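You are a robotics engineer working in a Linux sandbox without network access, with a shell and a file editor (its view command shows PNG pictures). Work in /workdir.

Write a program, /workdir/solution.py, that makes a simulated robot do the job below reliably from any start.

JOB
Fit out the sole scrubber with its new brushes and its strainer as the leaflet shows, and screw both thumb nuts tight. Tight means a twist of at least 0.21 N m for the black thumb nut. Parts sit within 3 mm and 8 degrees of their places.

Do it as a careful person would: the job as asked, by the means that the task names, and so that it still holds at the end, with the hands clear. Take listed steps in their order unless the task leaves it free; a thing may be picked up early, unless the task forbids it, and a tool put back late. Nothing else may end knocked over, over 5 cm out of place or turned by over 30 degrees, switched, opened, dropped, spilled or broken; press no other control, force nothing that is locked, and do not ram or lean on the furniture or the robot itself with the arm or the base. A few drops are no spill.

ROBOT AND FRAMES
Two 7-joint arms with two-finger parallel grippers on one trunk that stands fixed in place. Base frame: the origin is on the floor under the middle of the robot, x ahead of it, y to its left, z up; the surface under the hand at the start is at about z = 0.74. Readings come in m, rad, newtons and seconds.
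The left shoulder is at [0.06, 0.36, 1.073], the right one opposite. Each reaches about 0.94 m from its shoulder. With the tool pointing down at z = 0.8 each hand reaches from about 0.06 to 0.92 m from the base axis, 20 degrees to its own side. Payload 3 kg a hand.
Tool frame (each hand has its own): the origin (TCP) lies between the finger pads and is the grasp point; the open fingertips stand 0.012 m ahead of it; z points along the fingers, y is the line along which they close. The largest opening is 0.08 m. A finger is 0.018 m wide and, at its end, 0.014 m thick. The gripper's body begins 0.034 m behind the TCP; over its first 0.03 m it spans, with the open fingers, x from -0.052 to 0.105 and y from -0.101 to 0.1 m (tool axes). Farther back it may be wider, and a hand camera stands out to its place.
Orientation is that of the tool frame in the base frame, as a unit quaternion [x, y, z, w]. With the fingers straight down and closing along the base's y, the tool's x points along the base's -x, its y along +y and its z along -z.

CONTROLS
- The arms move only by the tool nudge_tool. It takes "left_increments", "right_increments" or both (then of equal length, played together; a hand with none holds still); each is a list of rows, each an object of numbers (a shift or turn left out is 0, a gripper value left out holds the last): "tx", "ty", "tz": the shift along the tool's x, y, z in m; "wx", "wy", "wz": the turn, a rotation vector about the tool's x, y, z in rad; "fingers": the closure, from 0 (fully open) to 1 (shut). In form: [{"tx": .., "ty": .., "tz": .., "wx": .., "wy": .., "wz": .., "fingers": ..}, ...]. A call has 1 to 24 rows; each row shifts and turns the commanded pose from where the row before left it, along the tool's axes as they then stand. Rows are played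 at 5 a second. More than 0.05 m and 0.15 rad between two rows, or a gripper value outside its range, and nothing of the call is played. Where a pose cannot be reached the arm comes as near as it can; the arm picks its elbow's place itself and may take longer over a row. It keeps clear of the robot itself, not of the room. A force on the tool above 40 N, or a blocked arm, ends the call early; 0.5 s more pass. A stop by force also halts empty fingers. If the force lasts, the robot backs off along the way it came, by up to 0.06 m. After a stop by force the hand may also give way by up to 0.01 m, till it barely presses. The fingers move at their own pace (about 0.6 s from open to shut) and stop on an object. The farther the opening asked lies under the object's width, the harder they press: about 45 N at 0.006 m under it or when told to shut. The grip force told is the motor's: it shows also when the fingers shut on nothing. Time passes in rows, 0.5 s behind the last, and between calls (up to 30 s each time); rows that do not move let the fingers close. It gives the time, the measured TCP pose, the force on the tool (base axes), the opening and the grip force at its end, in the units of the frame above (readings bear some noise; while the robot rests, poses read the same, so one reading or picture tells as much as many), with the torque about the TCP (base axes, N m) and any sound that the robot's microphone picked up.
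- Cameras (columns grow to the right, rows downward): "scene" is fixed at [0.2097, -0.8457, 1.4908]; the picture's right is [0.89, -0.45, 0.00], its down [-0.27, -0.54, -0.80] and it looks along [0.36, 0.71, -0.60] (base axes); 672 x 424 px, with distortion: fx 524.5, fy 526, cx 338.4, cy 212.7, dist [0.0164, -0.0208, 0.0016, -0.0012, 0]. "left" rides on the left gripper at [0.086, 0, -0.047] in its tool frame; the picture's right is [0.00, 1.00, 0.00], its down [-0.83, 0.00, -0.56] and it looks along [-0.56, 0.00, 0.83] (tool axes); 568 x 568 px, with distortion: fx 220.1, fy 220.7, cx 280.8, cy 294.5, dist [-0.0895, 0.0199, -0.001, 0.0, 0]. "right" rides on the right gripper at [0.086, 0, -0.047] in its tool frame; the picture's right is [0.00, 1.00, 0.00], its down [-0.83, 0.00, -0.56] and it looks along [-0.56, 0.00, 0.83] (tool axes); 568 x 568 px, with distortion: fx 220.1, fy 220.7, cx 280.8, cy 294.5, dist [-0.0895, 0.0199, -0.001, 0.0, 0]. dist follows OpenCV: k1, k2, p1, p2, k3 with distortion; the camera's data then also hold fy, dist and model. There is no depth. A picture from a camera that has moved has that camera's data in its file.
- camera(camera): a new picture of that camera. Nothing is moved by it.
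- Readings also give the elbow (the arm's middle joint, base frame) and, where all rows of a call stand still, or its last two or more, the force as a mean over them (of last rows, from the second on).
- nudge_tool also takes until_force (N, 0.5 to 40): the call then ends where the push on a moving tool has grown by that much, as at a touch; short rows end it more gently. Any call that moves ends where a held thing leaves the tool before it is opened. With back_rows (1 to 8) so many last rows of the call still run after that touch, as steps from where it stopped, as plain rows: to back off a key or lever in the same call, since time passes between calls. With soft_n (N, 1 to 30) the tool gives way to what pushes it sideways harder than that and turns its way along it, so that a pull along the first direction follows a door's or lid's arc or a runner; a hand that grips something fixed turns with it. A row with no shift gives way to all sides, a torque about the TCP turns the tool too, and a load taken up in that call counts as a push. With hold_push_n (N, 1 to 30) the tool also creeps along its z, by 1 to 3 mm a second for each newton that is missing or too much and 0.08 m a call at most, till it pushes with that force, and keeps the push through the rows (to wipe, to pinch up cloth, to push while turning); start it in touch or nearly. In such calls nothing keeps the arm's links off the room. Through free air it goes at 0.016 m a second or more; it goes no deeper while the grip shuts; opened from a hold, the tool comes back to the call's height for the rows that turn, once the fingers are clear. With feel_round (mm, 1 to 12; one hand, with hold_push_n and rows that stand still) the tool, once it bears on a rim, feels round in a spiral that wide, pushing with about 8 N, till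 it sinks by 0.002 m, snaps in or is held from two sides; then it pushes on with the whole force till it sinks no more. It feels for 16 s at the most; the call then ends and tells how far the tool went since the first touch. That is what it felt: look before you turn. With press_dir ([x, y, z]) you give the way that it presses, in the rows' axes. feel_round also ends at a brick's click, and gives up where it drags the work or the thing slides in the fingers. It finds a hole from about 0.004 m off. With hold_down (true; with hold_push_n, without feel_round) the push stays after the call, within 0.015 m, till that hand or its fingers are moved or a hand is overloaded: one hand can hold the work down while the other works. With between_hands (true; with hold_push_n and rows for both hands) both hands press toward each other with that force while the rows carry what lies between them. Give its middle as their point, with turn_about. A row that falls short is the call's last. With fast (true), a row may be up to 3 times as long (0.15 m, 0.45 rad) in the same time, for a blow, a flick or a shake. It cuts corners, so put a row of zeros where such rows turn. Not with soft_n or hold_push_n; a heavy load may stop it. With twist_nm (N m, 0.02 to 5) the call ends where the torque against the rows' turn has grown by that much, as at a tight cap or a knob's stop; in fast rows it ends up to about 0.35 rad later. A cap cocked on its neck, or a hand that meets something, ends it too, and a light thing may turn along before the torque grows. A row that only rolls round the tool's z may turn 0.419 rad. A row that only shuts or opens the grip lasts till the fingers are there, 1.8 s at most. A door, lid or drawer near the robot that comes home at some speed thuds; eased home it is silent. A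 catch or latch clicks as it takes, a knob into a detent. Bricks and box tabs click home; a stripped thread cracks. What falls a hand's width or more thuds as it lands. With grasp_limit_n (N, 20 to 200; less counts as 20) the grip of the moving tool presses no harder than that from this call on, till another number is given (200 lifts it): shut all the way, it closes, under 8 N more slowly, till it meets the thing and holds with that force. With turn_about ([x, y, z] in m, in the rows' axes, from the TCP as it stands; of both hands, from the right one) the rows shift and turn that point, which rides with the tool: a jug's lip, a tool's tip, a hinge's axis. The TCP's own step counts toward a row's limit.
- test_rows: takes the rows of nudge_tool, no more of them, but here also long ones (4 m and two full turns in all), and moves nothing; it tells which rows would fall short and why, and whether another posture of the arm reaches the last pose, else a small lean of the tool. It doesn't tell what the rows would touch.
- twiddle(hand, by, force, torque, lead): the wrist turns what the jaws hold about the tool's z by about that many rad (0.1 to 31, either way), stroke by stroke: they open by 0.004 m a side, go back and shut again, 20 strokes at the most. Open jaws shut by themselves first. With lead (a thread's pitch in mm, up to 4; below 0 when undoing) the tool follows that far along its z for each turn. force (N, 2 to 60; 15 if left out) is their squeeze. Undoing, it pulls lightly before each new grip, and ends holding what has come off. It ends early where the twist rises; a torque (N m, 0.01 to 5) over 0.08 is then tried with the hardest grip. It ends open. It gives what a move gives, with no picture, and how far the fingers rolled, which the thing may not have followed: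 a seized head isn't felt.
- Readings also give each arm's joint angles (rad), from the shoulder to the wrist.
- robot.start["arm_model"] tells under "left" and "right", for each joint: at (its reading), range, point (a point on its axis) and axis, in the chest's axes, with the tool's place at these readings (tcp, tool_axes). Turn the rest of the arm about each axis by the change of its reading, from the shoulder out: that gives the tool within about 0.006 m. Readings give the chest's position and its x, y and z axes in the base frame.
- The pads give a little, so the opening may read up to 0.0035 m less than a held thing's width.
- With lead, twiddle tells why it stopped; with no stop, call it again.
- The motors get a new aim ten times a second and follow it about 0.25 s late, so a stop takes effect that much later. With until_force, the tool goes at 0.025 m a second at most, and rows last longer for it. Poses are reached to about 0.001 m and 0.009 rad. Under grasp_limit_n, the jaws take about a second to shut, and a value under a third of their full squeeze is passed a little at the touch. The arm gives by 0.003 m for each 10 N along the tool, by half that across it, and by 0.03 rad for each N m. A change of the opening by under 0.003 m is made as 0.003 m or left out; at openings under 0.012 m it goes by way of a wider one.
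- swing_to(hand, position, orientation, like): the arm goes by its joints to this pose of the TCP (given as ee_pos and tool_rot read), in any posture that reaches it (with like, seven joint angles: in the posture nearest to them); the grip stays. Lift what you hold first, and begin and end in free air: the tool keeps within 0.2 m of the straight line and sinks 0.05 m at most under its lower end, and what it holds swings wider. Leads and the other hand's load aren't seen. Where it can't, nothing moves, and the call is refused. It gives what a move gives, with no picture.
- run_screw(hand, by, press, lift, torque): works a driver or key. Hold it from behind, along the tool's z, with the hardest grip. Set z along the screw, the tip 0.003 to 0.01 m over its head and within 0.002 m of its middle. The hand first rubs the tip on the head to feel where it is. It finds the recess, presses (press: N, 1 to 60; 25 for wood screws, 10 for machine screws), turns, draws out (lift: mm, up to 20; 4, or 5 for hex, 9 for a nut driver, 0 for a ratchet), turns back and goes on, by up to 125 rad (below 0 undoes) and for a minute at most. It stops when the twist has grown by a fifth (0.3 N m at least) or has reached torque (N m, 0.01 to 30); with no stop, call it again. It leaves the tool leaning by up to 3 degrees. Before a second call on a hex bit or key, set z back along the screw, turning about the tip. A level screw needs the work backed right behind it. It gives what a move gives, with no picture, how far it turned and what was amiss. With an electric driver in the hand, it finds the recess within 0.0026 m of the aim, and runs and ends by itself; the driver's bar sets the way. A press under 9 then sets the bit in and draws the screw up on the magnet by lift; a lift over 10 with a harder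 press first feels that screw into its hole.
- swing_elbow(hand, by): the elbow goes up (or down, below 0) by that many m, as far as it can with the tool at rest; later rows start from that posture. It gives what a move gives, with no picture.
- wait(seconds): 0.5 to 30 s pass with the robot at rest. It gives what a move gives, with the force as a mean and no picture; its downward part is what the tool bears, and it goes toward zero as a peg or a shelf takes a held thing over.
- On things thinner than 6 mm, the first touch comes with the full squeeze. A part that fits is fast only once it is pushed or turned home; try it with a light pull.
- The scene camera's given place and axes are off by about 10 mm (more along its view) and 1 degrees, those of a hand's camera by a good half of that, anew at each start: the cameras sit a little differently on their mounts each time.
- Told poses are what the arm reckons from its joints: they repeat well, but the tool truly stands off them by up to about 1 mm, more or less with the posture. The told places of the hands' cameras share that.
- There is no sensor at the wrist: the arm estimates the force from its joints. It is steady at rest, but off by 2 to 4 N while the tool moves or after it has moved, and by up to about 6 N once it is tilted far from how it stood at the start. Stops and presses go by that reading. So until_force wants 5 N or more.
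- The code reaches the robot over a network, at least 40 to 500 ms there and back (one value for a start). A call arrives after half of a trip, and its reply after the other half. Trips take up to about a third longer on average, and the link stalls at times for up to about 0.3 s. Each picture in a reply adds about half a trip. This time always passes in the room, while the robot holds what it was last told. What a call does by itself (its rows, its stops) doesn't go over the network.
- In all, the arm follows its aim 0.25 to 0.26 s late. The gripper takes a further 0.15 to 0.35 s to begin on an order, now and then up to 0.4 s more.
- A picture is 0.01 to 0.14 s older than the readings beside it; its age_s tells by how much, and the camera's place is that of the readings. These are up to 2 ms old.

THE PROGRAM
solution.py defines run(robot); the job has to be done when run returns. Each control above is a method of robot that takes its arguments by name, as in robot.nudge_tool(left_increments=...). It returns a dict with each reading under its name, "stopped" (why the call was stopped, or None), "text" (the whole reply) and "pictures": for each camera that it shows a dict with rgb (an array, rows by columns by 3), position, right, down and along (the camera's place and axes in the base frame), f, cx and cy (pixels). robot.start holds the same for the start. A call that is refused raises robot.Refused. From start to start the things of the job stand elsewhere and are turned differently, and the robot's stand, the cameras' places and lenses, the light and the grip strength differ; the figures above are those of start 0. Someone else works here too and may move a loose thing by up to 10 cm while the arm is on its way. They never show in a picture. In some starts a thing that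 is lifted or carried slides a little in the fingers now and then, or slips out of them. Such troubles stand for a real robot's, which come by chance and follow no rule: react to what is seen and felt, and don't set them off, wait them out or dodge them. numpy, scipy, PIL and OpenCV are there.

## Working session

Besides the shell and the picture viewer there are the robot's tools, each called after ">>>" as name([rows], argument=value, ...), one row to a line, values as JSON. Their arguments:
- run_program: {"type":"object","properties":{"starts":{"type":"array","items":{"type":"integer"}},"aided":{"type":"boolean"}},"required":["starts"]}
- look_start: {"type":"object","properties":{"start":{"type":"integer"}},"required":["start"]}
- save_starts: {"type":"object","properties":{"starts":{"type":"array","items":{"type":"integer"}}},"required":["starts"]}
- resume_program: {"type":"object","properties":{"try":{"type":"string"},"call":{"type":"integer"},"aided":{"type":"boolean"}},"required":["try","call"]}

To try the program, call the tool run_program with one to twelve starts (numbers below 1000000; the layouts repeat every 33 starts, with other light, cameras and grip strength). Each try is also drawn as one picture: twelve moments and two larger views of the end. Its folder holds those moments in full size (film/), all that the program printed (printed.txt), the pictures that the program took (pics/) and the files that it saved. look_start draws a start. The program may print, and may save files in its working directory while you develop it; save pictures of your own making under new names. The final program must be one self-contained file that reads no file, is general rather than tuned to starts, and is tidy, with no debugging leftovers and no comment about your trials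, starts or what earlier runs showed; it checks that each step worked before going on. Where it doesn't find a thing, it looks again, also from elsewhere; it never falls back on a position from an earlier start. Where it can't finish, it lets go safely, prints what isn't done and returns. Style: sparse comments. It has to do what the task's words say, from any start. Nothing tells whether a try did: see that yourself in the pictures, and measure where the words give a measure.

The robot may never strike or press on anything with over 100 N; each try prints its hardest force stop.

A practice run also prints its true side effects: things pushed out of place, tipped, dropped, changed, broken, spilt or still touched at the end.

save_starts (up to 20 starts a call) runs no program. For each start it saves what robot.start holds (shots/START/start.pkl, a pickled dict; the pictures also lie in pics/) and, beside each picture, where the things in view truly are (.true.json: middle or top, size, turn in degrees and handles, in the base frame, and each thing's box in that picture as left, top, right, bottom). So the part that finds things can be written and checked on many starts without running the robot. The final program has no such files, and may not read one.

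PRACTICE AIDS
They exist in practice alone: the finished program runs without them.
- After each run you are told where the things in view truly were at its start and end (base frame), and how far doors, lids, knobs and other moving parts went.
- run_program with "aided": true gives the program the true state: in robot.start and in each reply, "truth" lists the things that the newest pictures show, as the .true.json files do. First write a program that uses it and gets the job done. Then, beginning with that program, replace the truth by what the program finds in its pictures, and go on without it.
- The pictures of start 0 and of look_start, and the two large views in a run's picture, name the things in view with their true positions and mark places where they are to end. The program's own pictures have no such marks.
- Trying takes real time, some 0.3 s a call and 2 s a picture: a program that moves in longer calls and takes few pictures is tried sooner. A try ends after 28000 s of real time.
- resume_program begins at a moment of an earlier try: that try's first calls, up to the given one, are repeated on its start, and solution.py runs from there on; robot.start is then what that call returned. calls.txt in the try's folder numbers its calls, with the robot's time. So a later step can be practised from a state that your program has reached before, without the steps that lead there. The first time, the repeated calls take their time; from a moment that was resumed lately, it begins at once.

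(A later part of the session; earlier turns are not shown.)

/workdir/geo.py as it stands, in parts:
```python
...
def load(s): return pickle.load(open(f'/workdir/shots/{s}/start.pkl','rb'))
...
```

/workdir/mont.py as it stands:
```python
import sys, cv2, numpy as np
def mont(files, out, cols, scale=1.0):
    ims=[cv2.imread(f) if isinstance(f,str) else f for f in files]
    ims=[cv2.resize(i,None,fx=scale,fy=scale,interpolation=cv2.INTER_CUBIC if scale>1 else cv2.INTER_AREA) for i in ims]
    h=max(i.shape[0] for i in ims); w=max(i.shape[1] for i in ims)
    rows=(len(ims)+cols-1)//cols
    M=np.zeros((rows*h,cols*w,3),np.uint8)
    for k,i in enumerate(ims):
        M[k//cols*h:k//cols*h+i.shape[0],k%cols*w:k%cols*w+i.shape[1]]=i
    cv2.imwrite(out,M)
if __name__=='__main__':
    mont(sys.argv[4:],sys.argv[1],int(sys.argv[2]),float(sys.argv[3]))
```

>>> run_program(starts=[1])

```text
start 1: the program ran to its end; ended at 172 s after 98 calls; force stops 0; side effects: none; picture: runs/006_start1/film.png
truly, at the start (base frame, m): splash disc middle [0.684, 0.032, 0.747], turned 176.0 degrees; black brush ring middle [0.473, 0.153, 0.75], turned 92.0 degrees; orange spacer middle [0.785, -0.076, 0.747], turned 8.0 degrees; blue brush ring middle [0.512, 0.029, 0.75], turned -40.0 degrees; orange spacer middle [0.631, 0.284, 0.747], turned -126.0 degrees; white brush ring middle [0.658, 0.133, 0.75], turned 54.0 degrees; clamp flange middle [0.773, 0.328, 0.746], turned 12.0 degrees; red strip brush middle [0.792, 0.03, 0.757], turned -165.0 degrees; splash disc middle [0.467, -0.078, 0.747], turned 175.0 degrees; black brush ring middle [0.44, -0.474, 0.75], turned 145.0 degrees; orange spacer middle [0.743, -0.169, 0.747], turned -65.0 degrees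; blue brush ring middle [0.594, -0.399, 0.75], turned 143.0 degrees; orange spacer middle [0.806, -0.184, 0.747], turned -96.0 degrees; white brush ring middle [0.665, -0.538, 0.75], turned -52.0 degrees; clamp flange middle [0.772, -0.464, 0.746], turned 1.0 degrees; red strip brush middle [0.703, -0.377, 0.757], turned 125.0 degrees
truly, at the end (base frame, m): splash disc middle [0.684, 0.032, 0.747], turned 176.0 degrees; black brush ring middle [0.473, 0.153, 0.75], turned 92.0 degrees; orange spacer middle [0.785, -0.076, 0.747], turned 8.0 degrees; blue brush ring middle [0.512, 0.029, 0.75], turned -40.0 degrees; orange spacer middle [0.631, 0.284, 0.747], turned -126.0 degrees; white brush ring middle [0.658, 0.133, 0.75], turned 54.0 degrees; clamp flange middle [0.773, 0.328, 0.746], turned 12.0 degrees; red strip brush middle [0.792, 0.03, 0.757], turned -165.0 degrees; splash disc middle [0.467, -0.078, 0.747], turned 175.0 degrees; black brush ring middle [0.44, -0.474, 0.75], turned 145.0 degrees; orange spacer middle [0.743, -0.169, 0.747], turned -65.0 degrees; blue brush ring middle [0.594, -0.399, 0.75], turned 143.0 degrees; orange spacer middle [0.806, -0.184, 0.747], turned -96.0 degrees; white brush ring middle [0.665, -0.538, 0.75], turned -52.0 degrees; clamp flange middle [0.772, -0.464, 0.746], turned 1.0 degrees; red strip brush middle [0.703, -0.377, 0.757], turned 125.0 degrees
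pped in row 17 (right hand): the force on the tool changed by as much as was asked; the commanded pose now lies on the row's line, as far along as the tool got
go right [ 0.6206 -0.1749  0.835 ] err [-10.1   0.6   0.2] [0.002 0.004 0.002] F [-0.1, 2.0, -0.7] t 139.8 []
TOUCH 3.141592653589793 0.0825 0.0251 [-0.1, 2.0, -0.7]
go right [ 0.5656 -0.1749  0.835 ] err [-0.1  0.   0.1] [-0.002 -0.004  0.002] F [1.4, 0.6, 0.0] t 141.1 []
go right [ 0.5656 -0.1749  0.812 ] err [-0.1  0.6  0.4] [-0.002 -0.002  0.002] F [0.6, 1.3, 1.0] t 142.2 []
STOP stopped in row 17 (right hand): the force on the tool changed by as much as was asked; the commanded pose now lies on the row's line, as far along as the tool got
go right [ 0.6206 -0.1749  0.812 ] err [-10.8  -0.1  -0.3] [ 0.     0.004 -0.008] F [-1.2, -0.5, 0.5] t 146.6 []
TOUCH 3.141592653589793 0.1055 0.0258 [-1.2, -0.5, 0.5]
go right [ 0.5656 -0.1749  0.812 ] err [-0.2 -0.3  0.3] [0.002 0.002 0.   ] F [2.5, 0.3, -0.5] t 147.9 []
go right [ 0.55   -0.1749  0.98  ] err [ 0.  -0.2 -0.3] [0.002 0.002 0.   ] F [1.0, 0.2, -0.4] t 149.8 []
go right [ 0.55   -0.1749  0.98  ] err [-0.2 -0.3  0.1] [-0.0015 -0.0014  0.0015] F [0.6, 0.4, 0.3] t 153.4 []
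go right [ 0.6356 -0.2319  0.96  ] err [ 0.5  0.1 -1.3] [ 0.006  0.002 -0.004] F [1.6, 1.9, 1.3] t 156.7 []
go right [ 0.6356 -0.2319  0.895 ] err [-0.1  0.7  1.1] [-0.004 -0.002  0.01 ] F [1.8, 0.5, 1.5] t 158.0 []
STOP stopped in row 9 (right hand): the force on the tool changed by as much as was asked; the commanded pose now lies on the row's line, as far along as the tool got
go right [ 0.6356 -0.2319  0.87  ] err [ 0.4  0.2 13.7] [-0.006 -0.002  0.   ] F [1.6, -0.3, 0.6] t 160.8 []
PALM [ 0.636  -0.2317  0.8837] [1.6, -0.3, 0.6]
go right [ 0.6356 -0.2319  0.96  ] err [-0.3 -1.5 -0.3] [ 0.004 -0.002  0.   ] F [0.5, 0.6, 0.4] t 162.1 []
go right [ 0.5  -0.3   0.96] err [-0.5  0.5  0. ] [0.002 0.    0.002] F [1.4, 0.5, -0.7] t 163.8 []
grip right 1.0 0.0 17.7 None
go right [ 0.5  -0.3   0.76] err [ 0.1  0.5 -0.1] [0.    0.006 0.   ] F [0.8, 0.5, 1.5] t 167.4 []
STOP stopped in row 6 (right hand): the force on the tool changed by as much as was asked; the commanded pose now lies on the row's line, as far along as the tool got
go right [ 0.5  -0.3   0.74] err [ 0.4  0.4 12.4] [-0.004 -0.004  0.002] F [-0.4, 0.9, 1.5] t 169.6 []
TABLE [ 0.5004 -0.2996  0.7524] [-0.4, 0.9, 1.5]
go right [ 0.5  -0.3   0.96] err [-0.2 -1.5 -0.7] [ 0.006  0.    -0.008] F [1.4, 1.6, -1.5] t 171.7 []
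```

```bash
cd /workdir; grep -v "^go\|^STOP" $(ls -d runs/* | tail -1)/printed.txt | cut -c1-900
```

```text
{'stopped': None, 'text': 'right hand would fall short: row 2, 3 (row 2: the arm is stretched; short by 0.095 m and 0.0 rad; no clear posture reaches the last pose from here)', 'right hand would fall short': 'row 2, 3 (row 2: the arm is stretched; short by 0.095 m and 0.0 rad; no clear posture reaches the last pose from here)'}
{'stopped': None, 'text': 'every row is in reach', 'every row is in reach': ''}
[  43.5   37.4 -104. ] [ 0.5  0.2 -0.2] [ 3.  3. -3.] [ 0.2 -0.1 -0.4] [2. 1. 1.] [ 0.2 -0.1 -0.4] [2. 1. 1.] (array([ 85.6,   0.3, -47.9]), array([-0.5617, -0.0012,  0.8273]), array([-8.e-04,  1.e+00,  1.e-03]))
[ 28.2 102.9  27.2] [ 0.3  0.3 -0.2] [-0.  2.  1.] [-0.1  0.1 -0. ] [ 0.  0. -3.] [-0.1  0.1 -0. ] [ 0.  0. -3.] 
[-43.1   3.6  10. ] [ 0.5 -0.3 -0.1] [3. 3. 0.] [ 0.6 -0.3 -0.2] [2. 1. 4.] [ 0.6 -0.3 -0.2] [2. 1. 4.] (array([ 85.5,   0.5, -48.2]), array([-0.5606, -0.0013,  0.828 ]), array([-1.100e-03,  9.999e-01,  7.000e-04]))
[  50.2 -144.2   -4.1] [ 0.1 -0.1  0.2] [ 8.  1. -1.] [0.2 0.  0.2] [ 4.  1. -3.] [0.2 0.  0.2] [ 4.  1. -3.] 
[  0.9  81.3 -20.6] [-0.4  0.2 -0.5] [-2.  4. -3.] [-0.1  0.1  0. ] [ 2.  4. -5.] [-0.1  0.1  0. ] [ 2.  4. -5.] (array([ 85.3,   0.2, -47.7]), array([-0.563 , -0.0009,  0.8264]), array([6.0e-04, 1.0e+00, 1.3e-03]))
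[-133.6  -66.7   17.8] [-0.1 -0.1 -0.3] [ 0. -2.  1.] [ 0.4  0.3 -0.4] [0. 0. 1.] [ 0.4  0.3 -0.4] [0. 0. 1.] 
[ 0.2 -0.2  1. ] [-0.3 -0.7  0. ] [ 0.  0. -5.] [-0.1 -0.2 -0.2] [ 0.  0. -5.] [-0.1 -0.2 -0.2] [ 0.  0. -5.] (array([ 85.3,   0.1, -47.7]), array([-5.624e-01, -6.000e-04,  8.268e-01]), array([3.e-04, 1.e+00, 9.e-04]))
[0.4 0.3 0.4] [-0.4 -0.5 -0.6] [ 0.  0. -3.] [ 0.5 -0.5  0.2] [ 0.  0. -3.] [ 0.5 -0.5  0.1] [ 0.  0. -3.] 
[-0.7  0.4  0.1] [ 0.4 -0.3  0.3] [ 0.  0. -1.] [ 0.3 -0.4  0.3] [ 0.  0. -1.] [ 0.3 -0.4  0.3] [ 0.  0. -1.] (array([ 85.5,  -0.1, -47.5]), array([-0.5622,  0.    ,  0.8271]), array([3.e-04, 1.e+00, 2.e-04]))
[-0.   0.8  0.9] [ 0.4 -0.4  0.1] [0. 0. 1.] [ 0.5 -0.4  0.1] [0. 0. 1.] [ 0.5 -0.4  0.1] [0. 0. 1.] 
[ 0.1 -0.4  0.2] [ 0.4 -0.  -0.1] [0. 0. 2.] [ 0.4 -0.  -0.1] [0. 0. 2.] [ 0.4 -0.  -0.1] [0. 0. 2.] (array([ 85.2,   0.1, -47.8]), array([-5.625e-01, -6.000e-04,  8.269e-01]), array([2.e-04, 1.e+00, 9.e-04]))
[-0.2  0.8 -0.5] [ 0.6 -0.8  0.5] [0. 0. 1.] [ 0.6 -0.8  0.5] [0. 0. 1.] [ 0.6 -0.8  0.5] [0. 0. 1.] 
[0. 0. 0.] [ 0.6 -0.8  0.5] [0. 0. 1.] [ 0.6 -0.8  0.5] [0. 0. 1.] [ 0.6 -0.8  0.5] [0. 0. 1.] (array([ 85.2,   0.1, -47.8]), array([-5.625e-01, -6.000e-04,  8.269e-01]), array([2.e-04, 1.e+00, 9.e-04]))
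[0. 0. 0.] [ 0.6 -0.8  0.5] [0. 0. 1.] [ 0.6 -0.8  0.5] [0. 0. 1.] [ 0.6 -0.8  0.5] [0. 0. 1.] 
grip right 0.6 0.0321 0.1 None
TOUCH 0 0.0385 0.0208 [1.0, 1.5, -0.5]
TOUCH 0 0.0475 0.0235 [1.8, 0.3, 0.3]
TOUCH 0 0.0625 0.0248 [-0.6, 1.2, 0.2]
TOUCH 0 0.0825 0.0247 [0.5, 0.5, -2.0]
TOUCH 0 0.1055 0.035 [-1.3, 1.8, 1.1]
TOUCH 3.141592653589793 0.0385 0.0218 [1.3, 1.9, 0.1]
TOUCH 3.141592653589793 0.0475 0.0227 [0.9, 2.2, 0.0]
TOUCH 3.141592653589793 0.0625 0.0246 [0.2, 0.0, 0.1]
TOUCH 3.141592653589793 0.0825 0.0251 [-0.1, 2.0, -0.7]
TOUCH 3.141592653589793 0.1055 0.0258 [-1.2, -0.5, 0.5]
PALM [ 0.636  -0.2317  0.8837] [1.6, -0.3, 0.6]
grip right 1.0 0.0 17.7 None
TABLE [ 0.5004 -0.2996  0.7524] [-0.4, 0.9, 1.5]
```

```bash
cd /workdir && python3 -c "
from geo import *
from scipy.spatial.transform import Rotation as Rot
A=[]
for s in range(33):
    st=load(s)
    for c in ('right','left'):
        p=st['pictures'][c];R=Rot.from_quat(st[c+'_tool_rot']).as_matrix()
        A.append(np.r_[R.T@(p['position']-st[c+'_ee_pos']),R.T@p['along']])
A=np.array(A); print(A[::2].mean(0).round(5),A[1::2].mean(0).round(5),A[::2].std(0).round(5),A[1::2].std(0).round(5))
print(set((tuple(load(s)['pictures'][c]['dist']),load(s)['pictures'][c]['fy']) for s in range(33) for c in('left','right')))
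"
mkdir -p src && cat > src/a_base.py <<'E'
"""Fit out the sole scrubber as its leaflet shows and screw both thumb nuts tight.

Both hand cameras are first calibrated on the scrubber's body. Each part is then found, taken,
looked at in the fingers, put in its place and checked there before the next one is begun.
"""
import cv2
import numpy as np
from scipy.ndimage import gaussian_filter1d, map_coordinates
from scipy.optimize import least_squares
from scipy.spatial.transform import Rotation

MM = 0.001
UP = np.array([0.0, 0.0, 1.0])
DOWN = np.diag([-1.0, 1.0, -1.0])
CAMERA_AT = np.array([0.0855, 0.0, -0.0475])
CAMERA_AXES = np.array([[0.0, -0.8269, -0.5624], [1.0, 0.0, 0.0], [0.0, -0.5624, 0.8269]])
TABLE_Z = 0.74

# The scrubber, from the middle of its deck; x points from the drain to the back.
BODY_HALF = np.array([0.0817, 0.1243])
BODY_HEIGHT = 0.05
DRAIN = (-0.058, 0.0)
SLOTS = ((0.02, 0.025), (0.02, -0.025))
SPINDLES = ((0.02, 0.082), (0.02, -0.082))
SPINDLE_HEIGHT = 0.128
POCKET_DEPTH = 0.010
TRAVEL_HEIGHT = 0.235


class Trouble(Exception):
    """A step that cannot be finished."""


def turn(axis, angle):
    return Rotation.from_rotvec(np.multiply.outer(angle, np.eye(3)[axis])).as_matrix()


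def tool_axes(pose):
    """A pose is (x, y, z, yaw, tilt, roll); a positive tilt raises the camera's side."""
    pose = np.asarray(pose, float)
    return turn(2, pose[..., 3]) @ turn(1, pose[..., 4]) @ turn(0, pose[..., 5]) @ DOWN


def unit(v):
    return v / np.maximum(np.linalg.norm(v, axis=-1, keepdims=True), 1e-12)


def wrap(angle, period=2 * np.pi):
    return (angle + period / 2) % period - period / 2


def at_height(pose, z):
    return np.r_[pose[:2], z, pose[3:]]


class Frame:
    """A level frame: an origin and a turn about the vertical."""

    def __init__(self, x, y, z, yaw):
        self.origin, self.yaw, self.axes = np.array([x, y, z], float), yaw, turn(2, yaw)

    def to_world(self, points):
        return np.asarray(points, float) @ self.axes.T + self.origin

    def to_local(self, points):
        return (np.asarray(points, float) - self.origin) @ self.axes


class View:
    """A hand camera's picture with its pose, corrected by the mount's calibration."""

    def __init__(self, picture, mount):
        self.rgb = picture["rgb"].astype(np.float32)
        self.focal = np.array([picture["f"], picture.get("fy", picture["f"])])
        self.centre = np.array([picture["cx"], picture["cy"]])
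        self.dist = np.array(picture.get("dist", np.zeros(5)), float)
        u, _, vt = np.linalg.svd(np.array([picture[k] for k in ("right", "down", "along")]).T)
        self.told_axes, self.told_at = u @ vt, np.array(picture["position"], float)
        self.tool = self.told_axes @ CAMERA_AXES.T
        self.tcp = self.told_at - self.tool @ CAMERA_AT
        self.set_mount(mount)

    def set_mount(self, mount):
        self.at = self.told_at + self.told_axes @ mount[:3]
        self.axes = self.told_axes @ Rotation.from_rotvec(mount[3:6]).as_matrix()

    def project(self, points):
        c = (np.asarray(points, float) - self.at) @ self.axes
        depth = np.maximum(c[..., 2], 1e-4)
        x, y = np.clip(c[..., 0] / depth, -3, 3), np.clip(c[..., 1] / depth, -3, 3)
        k1, k2, p1, p2, k3 = self.dist
        r = x * x + y * y
        gain = 1 + r * (k1 + r * (k2 + r * k3))
        return np.stack([x * gain + 2 * p1 * x * y + p2 * (r + 2 * x * x),
                         y * gain + 2 * p2 * x * y + p1 * (r + 2 * y * y)], -1) * self.focal + self.centre

    def on_plane(self, pixels, z):
        flat = ((np.asarray(pixels, float) - self.centre) / self.focal).reshape(-1, 1, 2)
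        flat = cv2.undistortPointsIter(flat, np.eye(3), self.dist, None, None, (3, 30, 1e-8))[:, 0]
        rays = np.c_[flat, np.ones(len(flat))] @ self.axes.T
        return self.at + rays * ((z - self.at[2]) / np.minimum(rays[:, 2], -1e-3))[:, None]

    def inside(self, pixels, border=3):
        size = np.array(self.rgb.shape[1::-1])
        return ((pixels > border) & (pixels < size - 1 - border)).all(-1)

    def clear_of_hand(self, points):
        """Whether the line of sight to the points passes in front of the fingers."""
        rays = (np.asarray(points, float) - self.at) @ self.tool
        eye = (self.at - self.tcp) @ self.tool
        return rays[..., 0] * (0.015 - eye[2]) > rays[..., 2] * (0.012 - eye[0])

    def sees(self, points):
        return self.inside(self.project(points)) & self.clear_of_hand(points)


def sample(image, pixels):
    flat = np.asarray(pixels, np.float32).reshape(-1, 2)
    rows = -(-len(flat) // 1024)
    grid = np.zeros((rows * 1024, 2), np.float32)
    grid[:len(flat)] = flat
    values = cv2.remap(image, grid.reshape(rows, 1024, 2), None, cv2.INTER_LINEAR,
                       borderMode=cv2.BORDER_REPLICATE)
    return values.reshape(rows * 1024, -1)[:len(flat)].reshape(np.shape(pixels)[:-1] + image.shape[2:])


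class Arm:
    """One arm with its camera; keeps track of the commanded pose."""

    def __init__(self, robot, name):
        self.robot, self.name = robot, name
        self.side = 1 if name == "left" else -1
        self.reply = robot.start
        self.mount = np.zeros(6)
        self.shoulder = np.array(robot.start["chest position"]) + robot.start["arm_model"][name]["point"][0]
        self.pose = np.zeros(6)
        self.pose = self.measured()
        self.body = None

    def read(self, what):
        return np.array(self.reply[f"{self.name}_{what}"], float)

    @property
    def gap(self):
        return float(self.read("finger_gap"))

    def measured(self):
        axes = Rotation.from_quat(self.read("tool_rot")).as_matrix() @ DOWN
        yaw, tilt, roll = Rotation.from_matrix(axes).as_euler("ZYX")
        position = self.read("ee_pos")
        expected = self.bearing(position) + self.side * self.read("joint angles")[6]
        return np.r_[position, expected + wrap(yaw - expected), tilt, roll]

    def bearing(self, position):
        offset = np.asarray(position)[..., :2] - self.shoulder[:2]
        return np.arctan2(offset[..., 1], offset[..., 0])

    @staticmethod
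    def rows(poses):
        axes = tool_axes(poses)
        shifts = np.einsum("nij,ni->nj", axes[:-1], np.diff(poses[:, :3], axis=0))
        turns = Rotation.from_matrix(axes[:-1].transpose(0, 2, 1) @ axes[1:]).as_rotvec()
        return [dict(zip(("tx", "ty", "tz", "wx", "wy", "wz"), map(float, row))) for row in np.c_[shifts, turns]]

    def move(self, *waypoints, step=0.04, opening=None, **options):
        """Go through the waypoints; returns why the arm stopped early, or None."""
        poses = [self.pose]
        for goal in map(np.asarray, waypoints):
            way = goal - poses[-1]
            span = max(np.linalg.norm(way[:3]) / step, np.linalg.norm(way[3:]) / 0.125)
            if span < 1e-3 and len(poses) > 1:
                continue
            shares = np.ones(max(1, int(np.ceil(span))))
            if span > 1 and step > 0.015:
                shares = np.r_[0.4, shares, 0.4]
            poses += list(poses[-1] + np.cumsum(shares / shares.sum())[:, None] * way)
        poses = np.array(poses)
        rows = self.rows(poses)
        if opening is not None:
            rows[0]["fingers"] = float(np.clip(1 - opening / 0.08, 0, 1))
        for first in range(0, len(rows), 24):
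            self.reply = self.robot.nudge_tool(**{f"{self.name}_increments": rows[first:first + 24]}, **options)
            self.pose = poses[min(first + 24, len(rows))]
            error = self.measured() - self.pose
            if self.reply["stopped"] or np.linalg.norm(error[:3]) > 0.004 or np.linalg.norm(error[3:]) > 0.03:
                self.pose = self.measured()
                return self.reply["stopped"] or "the arm fell short"
            if "until_force" not in options:
                self.pose = self.pose + 0.25 * error
        return None

    def fingers(self, opening):
        row = {"fingers": float(np.clip(1 - opening / 0.08, 0, 1))}
        self.reply = self.robot.nudge_tool(**{f"{self.name}_increments": [row]})

    def look(self):
        self.reply = self.robot.wait(seconds=0.5)
        return View(self.robot.camera(camera=self.name)["pictures"][self.name], self.mount)


# ---------------------------------------------------------------- the scrubber's body

def green_mask(view):
    r, g, b = np.moveaxis(cv2.GaussianBlur(view.rgb, (0, 0), 1.0), -1, 0)
    return (g > 1.2 * r + 4) & (g > 0.95 * b)


def rough_body(views):
    """The middle of the largest green patch that has the deck's size, or None."""
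    found = []
    for view in views:
        count, labels, stats, _ = cv2.connectedComponentsWithStats(green_mask(view).astype(np.uint8))
        for label in 1 + np.argsort(-stats[1:, 4])[:3]:
            pixels = np.argwhere(labels == label)[::3, ::-1]
            points = view.on_plane(pixels, TABLE_Z + 0.8 * BODY_HEIGHT)[:, :2]
            middle, size, _ = cv2.minAreaRect(points.astype(np.float32))
            misfit = np.abs(np.sort(size) - 2 * BODY_HALF - 0.015).sum()
            if misfit < 0.09:
                long_side = np.linalg.eigh(np.cov(cv2.boxPoints(cv2.minAreaRect(points.astype(np.float32))).T))[1][:, 1]
                found.append((misfit, *middle, wrap(np.arctan2(long_side[1], long_side[0]) - np.pi / 2, np.pi)))
    if not found:
        return None
    _, x, y, yaw = min(found)
    return Frame(x, y, TABLE_Z + BODY_HEIGHT, yaw)


def deck_outline(view, body):
    """Points on those edges of the deck that stand against the table, with their outward normals."""
    eye = body.to_local(view.at)
    points, normals = [], []
    for axis in (0, 1):
        for sign in (-1, 1):
            if sign * eye[axis] < BODY_HALF[axis] - 0.008:
                edge = np.zeros((32, 3))
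                edge[:, axis] = sign * BODY_HALF[axis]
                edge[:, 1 - axis] = np.linspace(-0.9, 0.9, 32) * BODY_HALF[1 - axis]
                points.append(edge)
                normals.append(np.tile(sign * np.eye(3)[axis], (32, 1)))
    return np.concatenate(points), np.concatenate(normals)


def find_edges(view, channel, points, normals, reach, least):
    """Where the channel falls most steeply along each level normal: (found, pixels, image normals)."""
    pixels = view.project(points)
    along = unit(view.project(points + MM * np.cross(UP, normals)) - pixels)
    across = along[:, ::-1] * [1, -1]
    across *= np.sign(((view.project(points + MM * normals) - pixels) * across).sum(1))[:, None]
    steps = np.arange(-reach, reach + 0.01, 0.25)
    line = pixels[:, None] + across[:, None] * steps[:, None]
    profile = np.mean([map_coordinates(channel, (line + k * along[:, None]).T[::-1], order=1, mode="nearest").T
                       for k in (-1.5, -0.5, 0.5, 1.5)], 0)
    fall = -4 * gaussian_filter1d(profile, 4, axis=1, order=1, mode="nearest")
    k, n = fall[:, 1:-1].argmax(1) + 1, np.arange(len(points))
    before, peak, after = fall[n, k - 1], fall[n, k], fall[n, k + 1]
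    offset = steps[k] + 0.125 * np.clip((before - after) / np.minimum(before - 2 * peak + after, -1e-9), -1, 1)
    found = (peak > least) & (np.abs(steps[k]) < reach - 0.5) & view.sees(points)
    return found, pixels + across * offset[:, None], across


def deck_edges(view, body, reach):
    points, normals = deck_outline(view, body)
    r, g, b = np.moveaxis(view.rgb, -1, 0)
    green = g - r - np.maximum(b - g, 0)
    found, pixels, across = find_edges(view, green, body.to_world(points), normals @ body.axes.T, reach, 4.0)
    return points[found], pixels[found], across[found]


def calibrate(views, body, deck_z=None):
    """Fit the camera's mount and the body's place to the deck's outline in all views."""
    x = np.r_[np.zeros(6), body.origin, body.yaw, 0.0]
    height, leeway = (body.origin[2], 0.01) if deck_z is None else (deck_z, 0.0001)

    def residuals(x, edges):
        frame, out = Frame(*x[6:10]), []
        for view, (points, pixels, across) in zip(views, edges):
            view.set_mount(x[:6])
            out.append(((view.project(frame.to_world(points)) - pixels) * across).sum(1) + x[10])
        return np.concatenate(out)

    def priors(x):
        return np.r_[x[:3] / 0.05, x[3:6] / 0.1, np.full(9, (x[8] - height) / leeway / 10), x[10]]

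    for reach in (32, 20, 10, 5, 4):
        for view in views:
            view.set_mount(x[:6])
        edges = [deck_edges(view, Frame(*x[6:10]), reach) for view in views]
        x = least_squares(lambda x: np.r_[residuals(x, edges), priors(x)], x, loss="soft_l1", f_scale=0.3,
                          x_scale="jac", max_nfev=40).x
    misses = np.abs(residuals(x, edges))
    good = (misses < 0.8).sum() > 50 * len(views) and np.median(misses) < 0.4
    return x[:6], Frame(*x[6:10]), good
E
cat > src/collect.py <<'E'

import pickle
def run(robot):
    arms=[Arm(robot,n) for n in ('left','right')]
    body=rough_body([View(robot.start['pictures'][a.name],a.mount) for a in arms])
    print('rough',body.origin,body.yaw)
    truth=robot.start.get('truth')
    D={'truth':truth}
    def park(a): print('park',a.move([0.36,a.side*0.56,1.04,0,0,0]))
    for a in arms: a.move(at_height(a.pose,1.04)); park(a)
    for a in arms:
        s=a.side; V=[]
        for dx,dy,z,yaw,tilt in [(-0.04,0.05,0.19,0,-0.3),(0.03,0.07,0.2,0.9,0.15),(0.03,0.05,0.19,0,0.4),(0,0.02,0.2,-1.3,0.1),(-0.03,0.03,0.2,-2.6,0.0)]:
            r=a.move(np.r_[body.to_world([dx,s*dy,z]),s*yaw,tilt,0]); V.append(a.look())
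            if r: print(r)
        m,b,good=calibrate(V,body)
        print(a.name,np.round(m*1000,1),np.round(b.origin,4),round(b.yaw,4),good)
        p=np.r_[b.to_world([-0.045,s*0.07,0.19]),0,0,0]
        a.move(p,opening=0.02); a.move(at_height(p,b.origin[2]+0.02)); a.move(at_height(p,b.origin[2]),step=0.002,until_force=5)
        a.reply=robot.wait(seconds=0.5)
        z=a.measured()[2]-0.012; print('touch',z,a.read('contact_force'))
        a.move(at_height(p,1.0),opening=0.08)
        m,b,good=calibrate(V,body,z)
        print(a.name,np.round(m*1000,1),np.round(b.origin,4),round(b.yaw,4),good)
        a.mount=m; a.body=b
        S=[]
        for x,y in [(0.5,0.12),(0.76,0.12),(0.76,0.42),(0.5,0.42)]:
            r=a.move([x,b.origin[1]*0.5+s*(y+0.03),1.0,0,0,0]); S.append(a.look())
            if r: print(r)
        D[a.name]=dict(cal=V,survey=S,mount=m,body=(*b.origin,b.yaw),z=z)
        park(a)
    for n in ('left','right'):
        for k in('cal','survey'):
            D[n][k]=[dict(v.__dict__,rgb=v.rgb.astype(np.uint8)) for v in D[n][k]]
    pickle.dump(D,open('data.pkl','wb'))
E
cat src/a_base.py src/collect.py > solution.py
```

```text
[ 8.5730e-02  1.0000e-05 -4.7590e-02 -5.6213e-01  6.0000e-05  8.2706e-01] [ 8.5790e-02  1.7000e-04 -4.7120e-02 -5.6220e-01  2.0000e-05  8.2701e-01] [0.00032 0.00032 0.00016 0.00067 0.001   0.00046] [0.00102 0.00088 0.00028 0.00077 0.0011  0.00051]
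{((np.float64(-0.0895), np.float64(0.0199), np.float64(-0.001), np.float64(0.0), np.float64(0.0)), 220.7)}
```

>>> run_program(starts=[0,9,20,26], aided=true)

```text
start 0: the program ran to its end; ended at 114 s after 70 calls; force stops 0; side effects: none; picture: runs/007_start0/film.png
truly, at the start (base frame, m): splash disc middle [0.475, 0.186, 0.747], turned -166.0 degrees; black brush ring middle [0.66, 0.307, 0.75], turned 39.0 degrees; orange spacer middle [0.575, 0.18, 0.747], turned 178.0 degrees; blue brush ring middle [0.654, 0.431, 0.75], turned -60.0 degrees; orange spacer middle [0.448, 0.437, 0.747], turned -149.0 degrees; white brush ring middle [0.536, 0.319, 0.75], turned -45.0 degrees; clamp flange middle [0.798, 0.481, 0.746], turned -14.0 degrees; red strip brush middle [0.8, 0.293, 0.757], turned 153.0 degrees; splash disc middle [0.652, -0.458, 0.747], turned 175.0 degrees; black brush ring middle [0.899, -0.299, 0.75], turned -53.0 degrees; orange spacer middle [0.517, -0.221, 0.747], turned -8.0 degrees; blue brush ring middle [0.897, -0.425, 0.75], turned 59.0 degrees; orange spacer middle [0.536, -0.366, 0.747], turned -37.0 degrees; white brush ring middle [0.746, -0.249, 0.75], turned 27.0 degrees; clamp flange middle [0.693, -0.332, 0.746], turned -138.0 degrees; red strip brush middle [0.794, -0.119, 0.757], turned 16.0 degrees
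truly, at the end (base frame, m): splash disc middle [0.475, 0.186, 0.747], turned -166.0 degrees; black brush ring middle [0.66, 0.307, 0.75], turned 39.0 degrees; orange spacer middle [0.575, 0.18, 0.747], turned 178.0 degrees; blue brush ring middle [0.654, 0.431, 0.75], turned -60.0 degrees; orange spacer middle [0.448, 0.437, 0.747], turned -149.0 degrees; white brush ring middle [0.536, 0.319, 0.75], turned -45.0 degrees; clamp flange middle [0.798, 0.481, 0.746], turned -14.0 degrees; red strip brush middle [0.8, 0.293, 0.757], turned 153.0 degrees; splash disc middle [0.652, -0.458, 0.747], turned 175.0 degrees; black brush ring middle [0.899, -0.299, 0.75], turned -53.0 degrees; orange spacer middle [0.517, -0.221, 0.747], turned -8.0 degrees; blue brush ring middle [0.897, -0.425, 0.75], turned 59.0 degrees; orange spacer middle [0.536, -0.366, 0.747], turned -37.0 degrees; white brush ring middle [0.746, -0.249, 0.75], turned 27.0 degrees; clamp flange middle [0.693, -0.332, 0.746], turned -138.0 degrees; red strip brush middle [0.794, -0.119, 0.757], turned 16.0 degrees
rough [ 0.66205692 -0.01111758  0.79      ] -0.0008319817561603937
park None
park None
left [ 7.9  6.4  4.5 -2.   6.6 -9.1] [6.642e-01 4.000e-04 7.881e-01] 0.007 True
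touch 0.7902 [-2.   0.2  2. ]
left [ 8.1  7.2  4.  -0.3  6.2 -9.6] [6.642e-01 5.000e-04 7.898e-01] 0.0073 True
park None
right [-0.6  4.4 -4.1 -2.1  9.8  1.3] [6.659e-01 2.000e-04 7.899e-01] 0.0 True
touch 0.7904 [0.3 3.2 2.5]
right [-0.6  4.6 -4.3 -1.7  9.8  1.4] [6.659e-01 1.000e-04 7.903e-01] -0.0001 True
park None

start 9: the program ran to its end; ended at 112 s after 70 calls; force stops 0; side effects: none; picture: runs/007_start9/film.png
truly, at the start (base frame, m): splash disc middle [0.799, -0.115, 0.747], turned 86.0 degrees; black brush ring middle [0.777, 0.265, 0.75], turned -68.0 degrees; orange spacer middle [0.512, 0.306, 0.747], turned 50.0 degrees; blue brush ring middle [0.469, 0.103, 0.75], turned -16.0 degrees; orange spacer middle [0.652, 0.139, 0.747], turned -70.0 degrees; white brush ring middle [0.587, 0.198, 0.75], turned -1.0 degrees; clamp flange middle [0.407, 0.243, 0.746], turned 171.0 degrees; red strip brush middle [0.808, 0.159, 0.757], turned -6.0 degrees; splash disc middle [0.49, 0.013, 0.747], turned 119.0 degrees; black brush ring middle [0.767, -0.247, 0.75], turned -176.0 degrees; orange spacer middle [0.707, -0.439, 0.747], turned 71.0 degrees; blue brush ring middle [0.591, -0.428, 0.75], turned 167.0 degrees; orange spacer middle [0.543, -0.287, 0.747], turned -35.0 degrees; white brush ring middle [0.627, -0.535, 0.75], turned 169.0 degrees; clamp flange middle [0.924, -0.41, 0.746], turned -45.0 degrees; red strip brush middle [0.475, -0.393, 0.757], turned 174.0 degrees
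truly, at the end (base frame, m): splash disc middle [0.799, -0.115, 0.747], turned 86.0 degrees; black brush ring middle [0.777, 0.265, 0.75], turned -68.0 degrees; orange spacer middle [0.512, 0.306, 0.747], turned 50.0 degrees; blue brush ring middle [0.469, 0.103, 0.75], turned -16.0 degrees; orange spacer middle [0.652, 0.139, 0.747], turned -70.0 degrees; white brush ring middle [0.587, 0.198, 0.75], turned -1.0 degrees; clamp flange middle [0.407, 0.243, 0.746], turned 171.0 degrees; red strip brush middle [0.808, 0.159, 0.757], turned -6.0 degrees; splash disc middle [0.49, 0.013, 0.747], turned 119.0 degrees; black brush ring middle [0.767, -0.247, 0.75], turned -176.0 degrees; orange spacer middle [0.707, -0.439, 0.747], turned 71.0 degrees; blue brush ring middle [0.591, -0.428, 0.75], turned 167.0 degrees; orange spacer middle [0.543, -0.287, 0.747], turned -35.0 degrees; white brush ring middle [0.627, -0.535, 0.75], turned 169.0 degrees; clamp flange middle [0.924, -0.41, 0.746], turned -45.0 degrees; red strip brush middle [0.475, -0.393, 0.757], turned 174.0 degrees
rough [ 0.61314845 -0.05020808  0.79      ] -0.003046112395507672
park None
park None
left [-1.9 -3.1 25.2  0.4  7.6  1.5] [ 0.6142 -0.0508  0.7882] 0.0031 True
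touch 0.7903 [-0.4 -1.1  0.6]
left [-1.8 -2.4 24.8  1.7  7.4  0.9] [ 0.6143 -0.0507  0.7894] 0.0035 True
park None
right [ 0.9  1.7  3.7  4.2  4.2 -1.3] [ 0.6149 -0.0499  0.79  ] 0.0034 True
touch 0.7903 [-1.9  0.2  1.2]
right [ 0.9  1.8  3.7  4.5  4.2 -1.2] [ 0.6149 -0.0499  0.7902] 0.0034 True
park None

start 20: the program ran to its end; ended at 114 s after 70 calls; force stops 0; side effects: none; picture: runs/007_start20/film.png
truly, at the start (base frame, m): splash disc middle [0.538, 0.137, 0.747], turned -52.0 degrees; black brush ring middle [0.864, 0.358, 0.75], turned 13.0 degrees; orange spacer middle [0.521, -0.046, 0.747], turned -117.0 degrees; blue brush ring middle [0.847, 0.032, 0.75], turned 5.0 degrees; orange spacer middle [0.693, 0.202, 0.747], turned -110.0 degrees; white brush ring middle [0.464, 0.326, 0.75], turned 130.0 degrees; clamp flange middle [0.852, 0.15, 0.746], turned -79.0 degrees; red strip brush middle [0.755, 0.296, 0.757], turned 171.0 degrees; splash disc middle [0.832, -0.311, 0.747], turned -107.0 degrees; black brush ring middle [0.498, -0.186, 0.75], turned 26.0 degrees; orange spacer middle [0.482, -0.095, 0.747], turned -12.0 degrees; blue brush ring middle [0.842, -0.22, 0.75], turned -83.0 degrees; orange spacer middle [0.724, -0.433, 0.747], turned 124.0 degrees; white brush ring middle [0.757, -0.524, 0.75], turned 138.0 degrees; clamp flange middle [0.661, -0.26, 0.746], turned 124.0 degrees; red strip brush middle [0.817, -0.108, 0.757], turned 26.0 degrees
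truly, at the end (base frame, m): splash disc middle [0.538, 0.137, 0.747], turned -52.0 degrees; black brush ring middle [0.864, 0.358, 0.75], turned 13.0 degrees; orange spacer middle [0.521, -0.046, 0.747], turned -117.0 degrees; blue brush ring middle [0.847, 0.032, 0.75], turned 5.0 degrees; orange spacer middle [0.693, 0.202, 0.747], turned -110.0 degrees; white brush ring middle [0.464, 0.326, 0.75], turned 130.0 degrees; clamp flange middle [0.852, 0.15, 0.746], turned -79.0 degrees; red strip brush middle [0.755, 0.296, 0.757], turned 171.0 degrees; splash disc middle [0.832, -0.311, 0.747], turned -107.0 degrees; black brush ring middle [0.498, -0.186, 0.75], turned 26.0 degrees; orange spacer middle [0.482, -0.095, 0.747], turned -12.0 degrees; blue brush ring middle [0.842, -0.22, 0.75], turned -83.0 degrees; orange spacer middle [0.724, -0.433, 0.747], turned 124.0 degrees; white brush ring middle [0.757, -0.524, 0.75], turned 138.0 degrees; clamp flange middle [0.661, -0.26, 0.746], turned 124.0 degrees; red strip brush middle [0.817, -0.108, 0.757], turned 26.0 degrees
rough [ 0.67416954 -0.0523088   0.79      ] 0.004173637239894834
park None
park None
the arm fell short
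left [  4.2  -7.5 -11.5   3.4  -4.6   2.4] [ 0.6649 -0.0485  0.7906] -0.0043 True
touch 0.7911 [1.5 0.8 1.8]
left [  4.3  -7.2 -11.6   3.9  -4.7   2.2] [ 0.6649 -0.0485  0.791 ] -0.0042 True
park None
right [ 3.9  1.  17.   8.6  5.2 -6.5] [ 0.6655 -0.0489  0.7897] -0.0006 True
touch 0.7898 [0.1 0.2 1.6]
right [ 3.9  1.1 17.   8.7  5.2 -6.5] [ 0.6656 -0.0489  0.7898] -0.0007 True
park None

start 26: the program ran to its end; ended at 137 s after 70 calls; force stops 0; side effects: none; picture: runs/007_start26/film.png
truly, at the start (base frame, m): splash disc middle [0.758, 0.378, 0.747], turned -19.0 degrees; black brush ring middle [0.652, 0.294, 0.75], turned 32.0 degrees; orange spacer middle [0.75, 0.261, 0.747], turned 176.0 degrees; blue brush ring middle [0.773, -0.028, 0.75], turned 16.0 degrees; orange spacer middle [0.643, 0.155, 0.747], turned -82.0 degrees; white brush ring middle [0.506, 0.13, 0.75], turned 91.0 degrees; clamp flange middle [0.456, 0.416, 0.746], turned 78.0 degrees; red strip brush middle [0.781, 0.145, 0.757], turned 92.0 degrees; splash disc middle [0.374, -0.23, 0.747], turned -27.0 degrees; black brush ring middle [0.809, -0.112, 0.75], turned 7.0 degrees; orange spacer middle [0.581, -0.244, 0.747], turned 76.0 degrees; blue brush ring middle [0.732, -0.444, 0.75], turned 92.0 degrees; orange spacer middle [0.796, -0.251, 0.747], turned -145.0 degrees; white brush ring middle [0.64, -0.451, 0.75], turned -119.0 degrees; clamp flange middle [0.695, -0.267, 0.746], turned 6.0 degrees; red strip brush middle [0.426, -0.084, 0.757], turned 178.0 degrees
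truly, at the end (base frame, m): splash disc middle [0.758, 0.378, 0.747], turned -19.0 degrees; black brush ring middle [0.652, 0.294, 0.75], turned 32.0 degrees; orange spacer middle [0.75, 0.261, 0.747], turned 176.0 degrees; blue brush ring middle [0.773, -0.028, 0.75], turned 16.0 degrees; orange spacer middle [0.643, 0.155, 0.747], turned -82.0 degrees; white brush ring middle [0.506, 0.13, 0.75], turned 91.0 degrees; clamp flange middle [0.456, 0.416, 0.746], turned 78.0 degrees; red strip brush middle [0.781, 0.145, 0.757], turned 92.0 degrees; splash disc middle [0.374, -0.23, 0.747], turned -27.0 degrees; black brush ring middle [0.809, -0.112, 0.75], turned 7.0 degrees; orange spacer middle [0.581, -0.244, 0.747], turned 76.0 degrees; blue brush ring middle [0.732, -0.444, 0.75], turned 92.0 degrees; orange spacer middle [0.796, -0.251, 0.747], turned -145.0 degrees; white brush ring middle [0.64, -0.451, 0.75], turned -119.0 degrees; clamp flange middle [0.695, -0.267, 0.746], turned 6.0 degrees; red strip brush middle [0.426, -0.084, 0.757], turned 178.0 degrees
rough [ 0.61401802 -0.04606158  0.79      ] -0.0005684296020729285
park None
park None
left [  1.1  -0.9 -12.5 -10.4   9.3   5.3] [ 0.6147 -0.0485  0.7882] 0.0039 True
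touch 0.7898999999999999 [-0.2 -1.4 -0.9]
left [  1.2  -0.2 -12.8  -9.1   9.1   4.8] [ 0.6147 -0.0484  0.7895] 0.0043 True
park None
right [  4.4  -1.2   2.   -1.8 -10.6   3.5] [ 0.6153 -0.0497  0.7891] -0.0001 True
touch 0.7902 [0.6 0.3 1.5]
right [  4.3  -0.6   1.7  -0.8 -10.3   3.6] [ 0.6153 -0.0498  0.7901] -0.0001 True
park None
```

```bash
cd /workdir && cat > dev.py <<'E'
import sys,pickle,glob,json,importlib.util,numpy as np,cv2
from mont import mont
def lib(*names):
    src=''.join(open(f'/workdir/src/{n}').read() for n in sorted(x.split('/')[-1] for x in glob.glob('/workdir/src/[a-z]_*.py')))
    open('/tmp/sol.py','w').write(src)
    spec=importlib.util.spec_from_file_location('sol','/tmp/sol.py'); m=importlib.util.module_from_spec(spec); spec.loader.exec_module(m); return m
S=lib()
def mk(d):
    v=S.View.__new__(S.View); v.__dict__.update(d); v.rgb=v.rgb.astype(np.float32); return v
def data(run):
    D=pickle.load(open(run+'/data.pkl','rb'))
    for n in('left','right'):
        for k in('cal','survey'): D[n][k]=[mk(d) for d in D[n][k]]
    return D
def bgr(v): return v.rgb[:,:,::-1].astype(np.uint8).copy()
E
python3 -c "
from dev import *
ims=[];f=[]
for s in (0,20,26):
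    D=data(f'runs/007_start{s}')
    for n in ('left','right'):
        ims+=[bgr(v)[:400] for v in D[n]['survey']] if (s,n) in[(0,'right'),(20,'left'),(26,'right'),(20,'right')] else []
        v=D[n]['cal'][2]
        if s==0 and n=='left': continue
        # rectify on the plane x=+9mm of the tool
        y=np.arange(-0.062,0.062,0.0001); z=np.arange(0.02,-0.018,-0.0001)
        P=np.stack(np.broadcast_arrays(0.009,y[None],z[:,None]),-1)
        im=S.sample(v.rgb,v.project(P@v.tool.T+v.tcp))[:,:,::-1]; im=np.clip((im/255)**0.6*255,0,255).astype(np.uint8).copy()
        for yy in(-54,-48,-40,40,48,54): cv2.line(im,((yy+62)*10,0),((yy+62)*10,999),(255,255,0))
        for zz in(12,0): cv2.line(im,(0,(20-zz)*10),(1999,(20-zz)*10),(255,255,0))
        f.append(np.hstack([im[:,:320],im[:,-320:]]))
mont(ims,'v/a.png',4,0.88); mont(f,'v/b.png',3)
"
```

```text
(no output)
```

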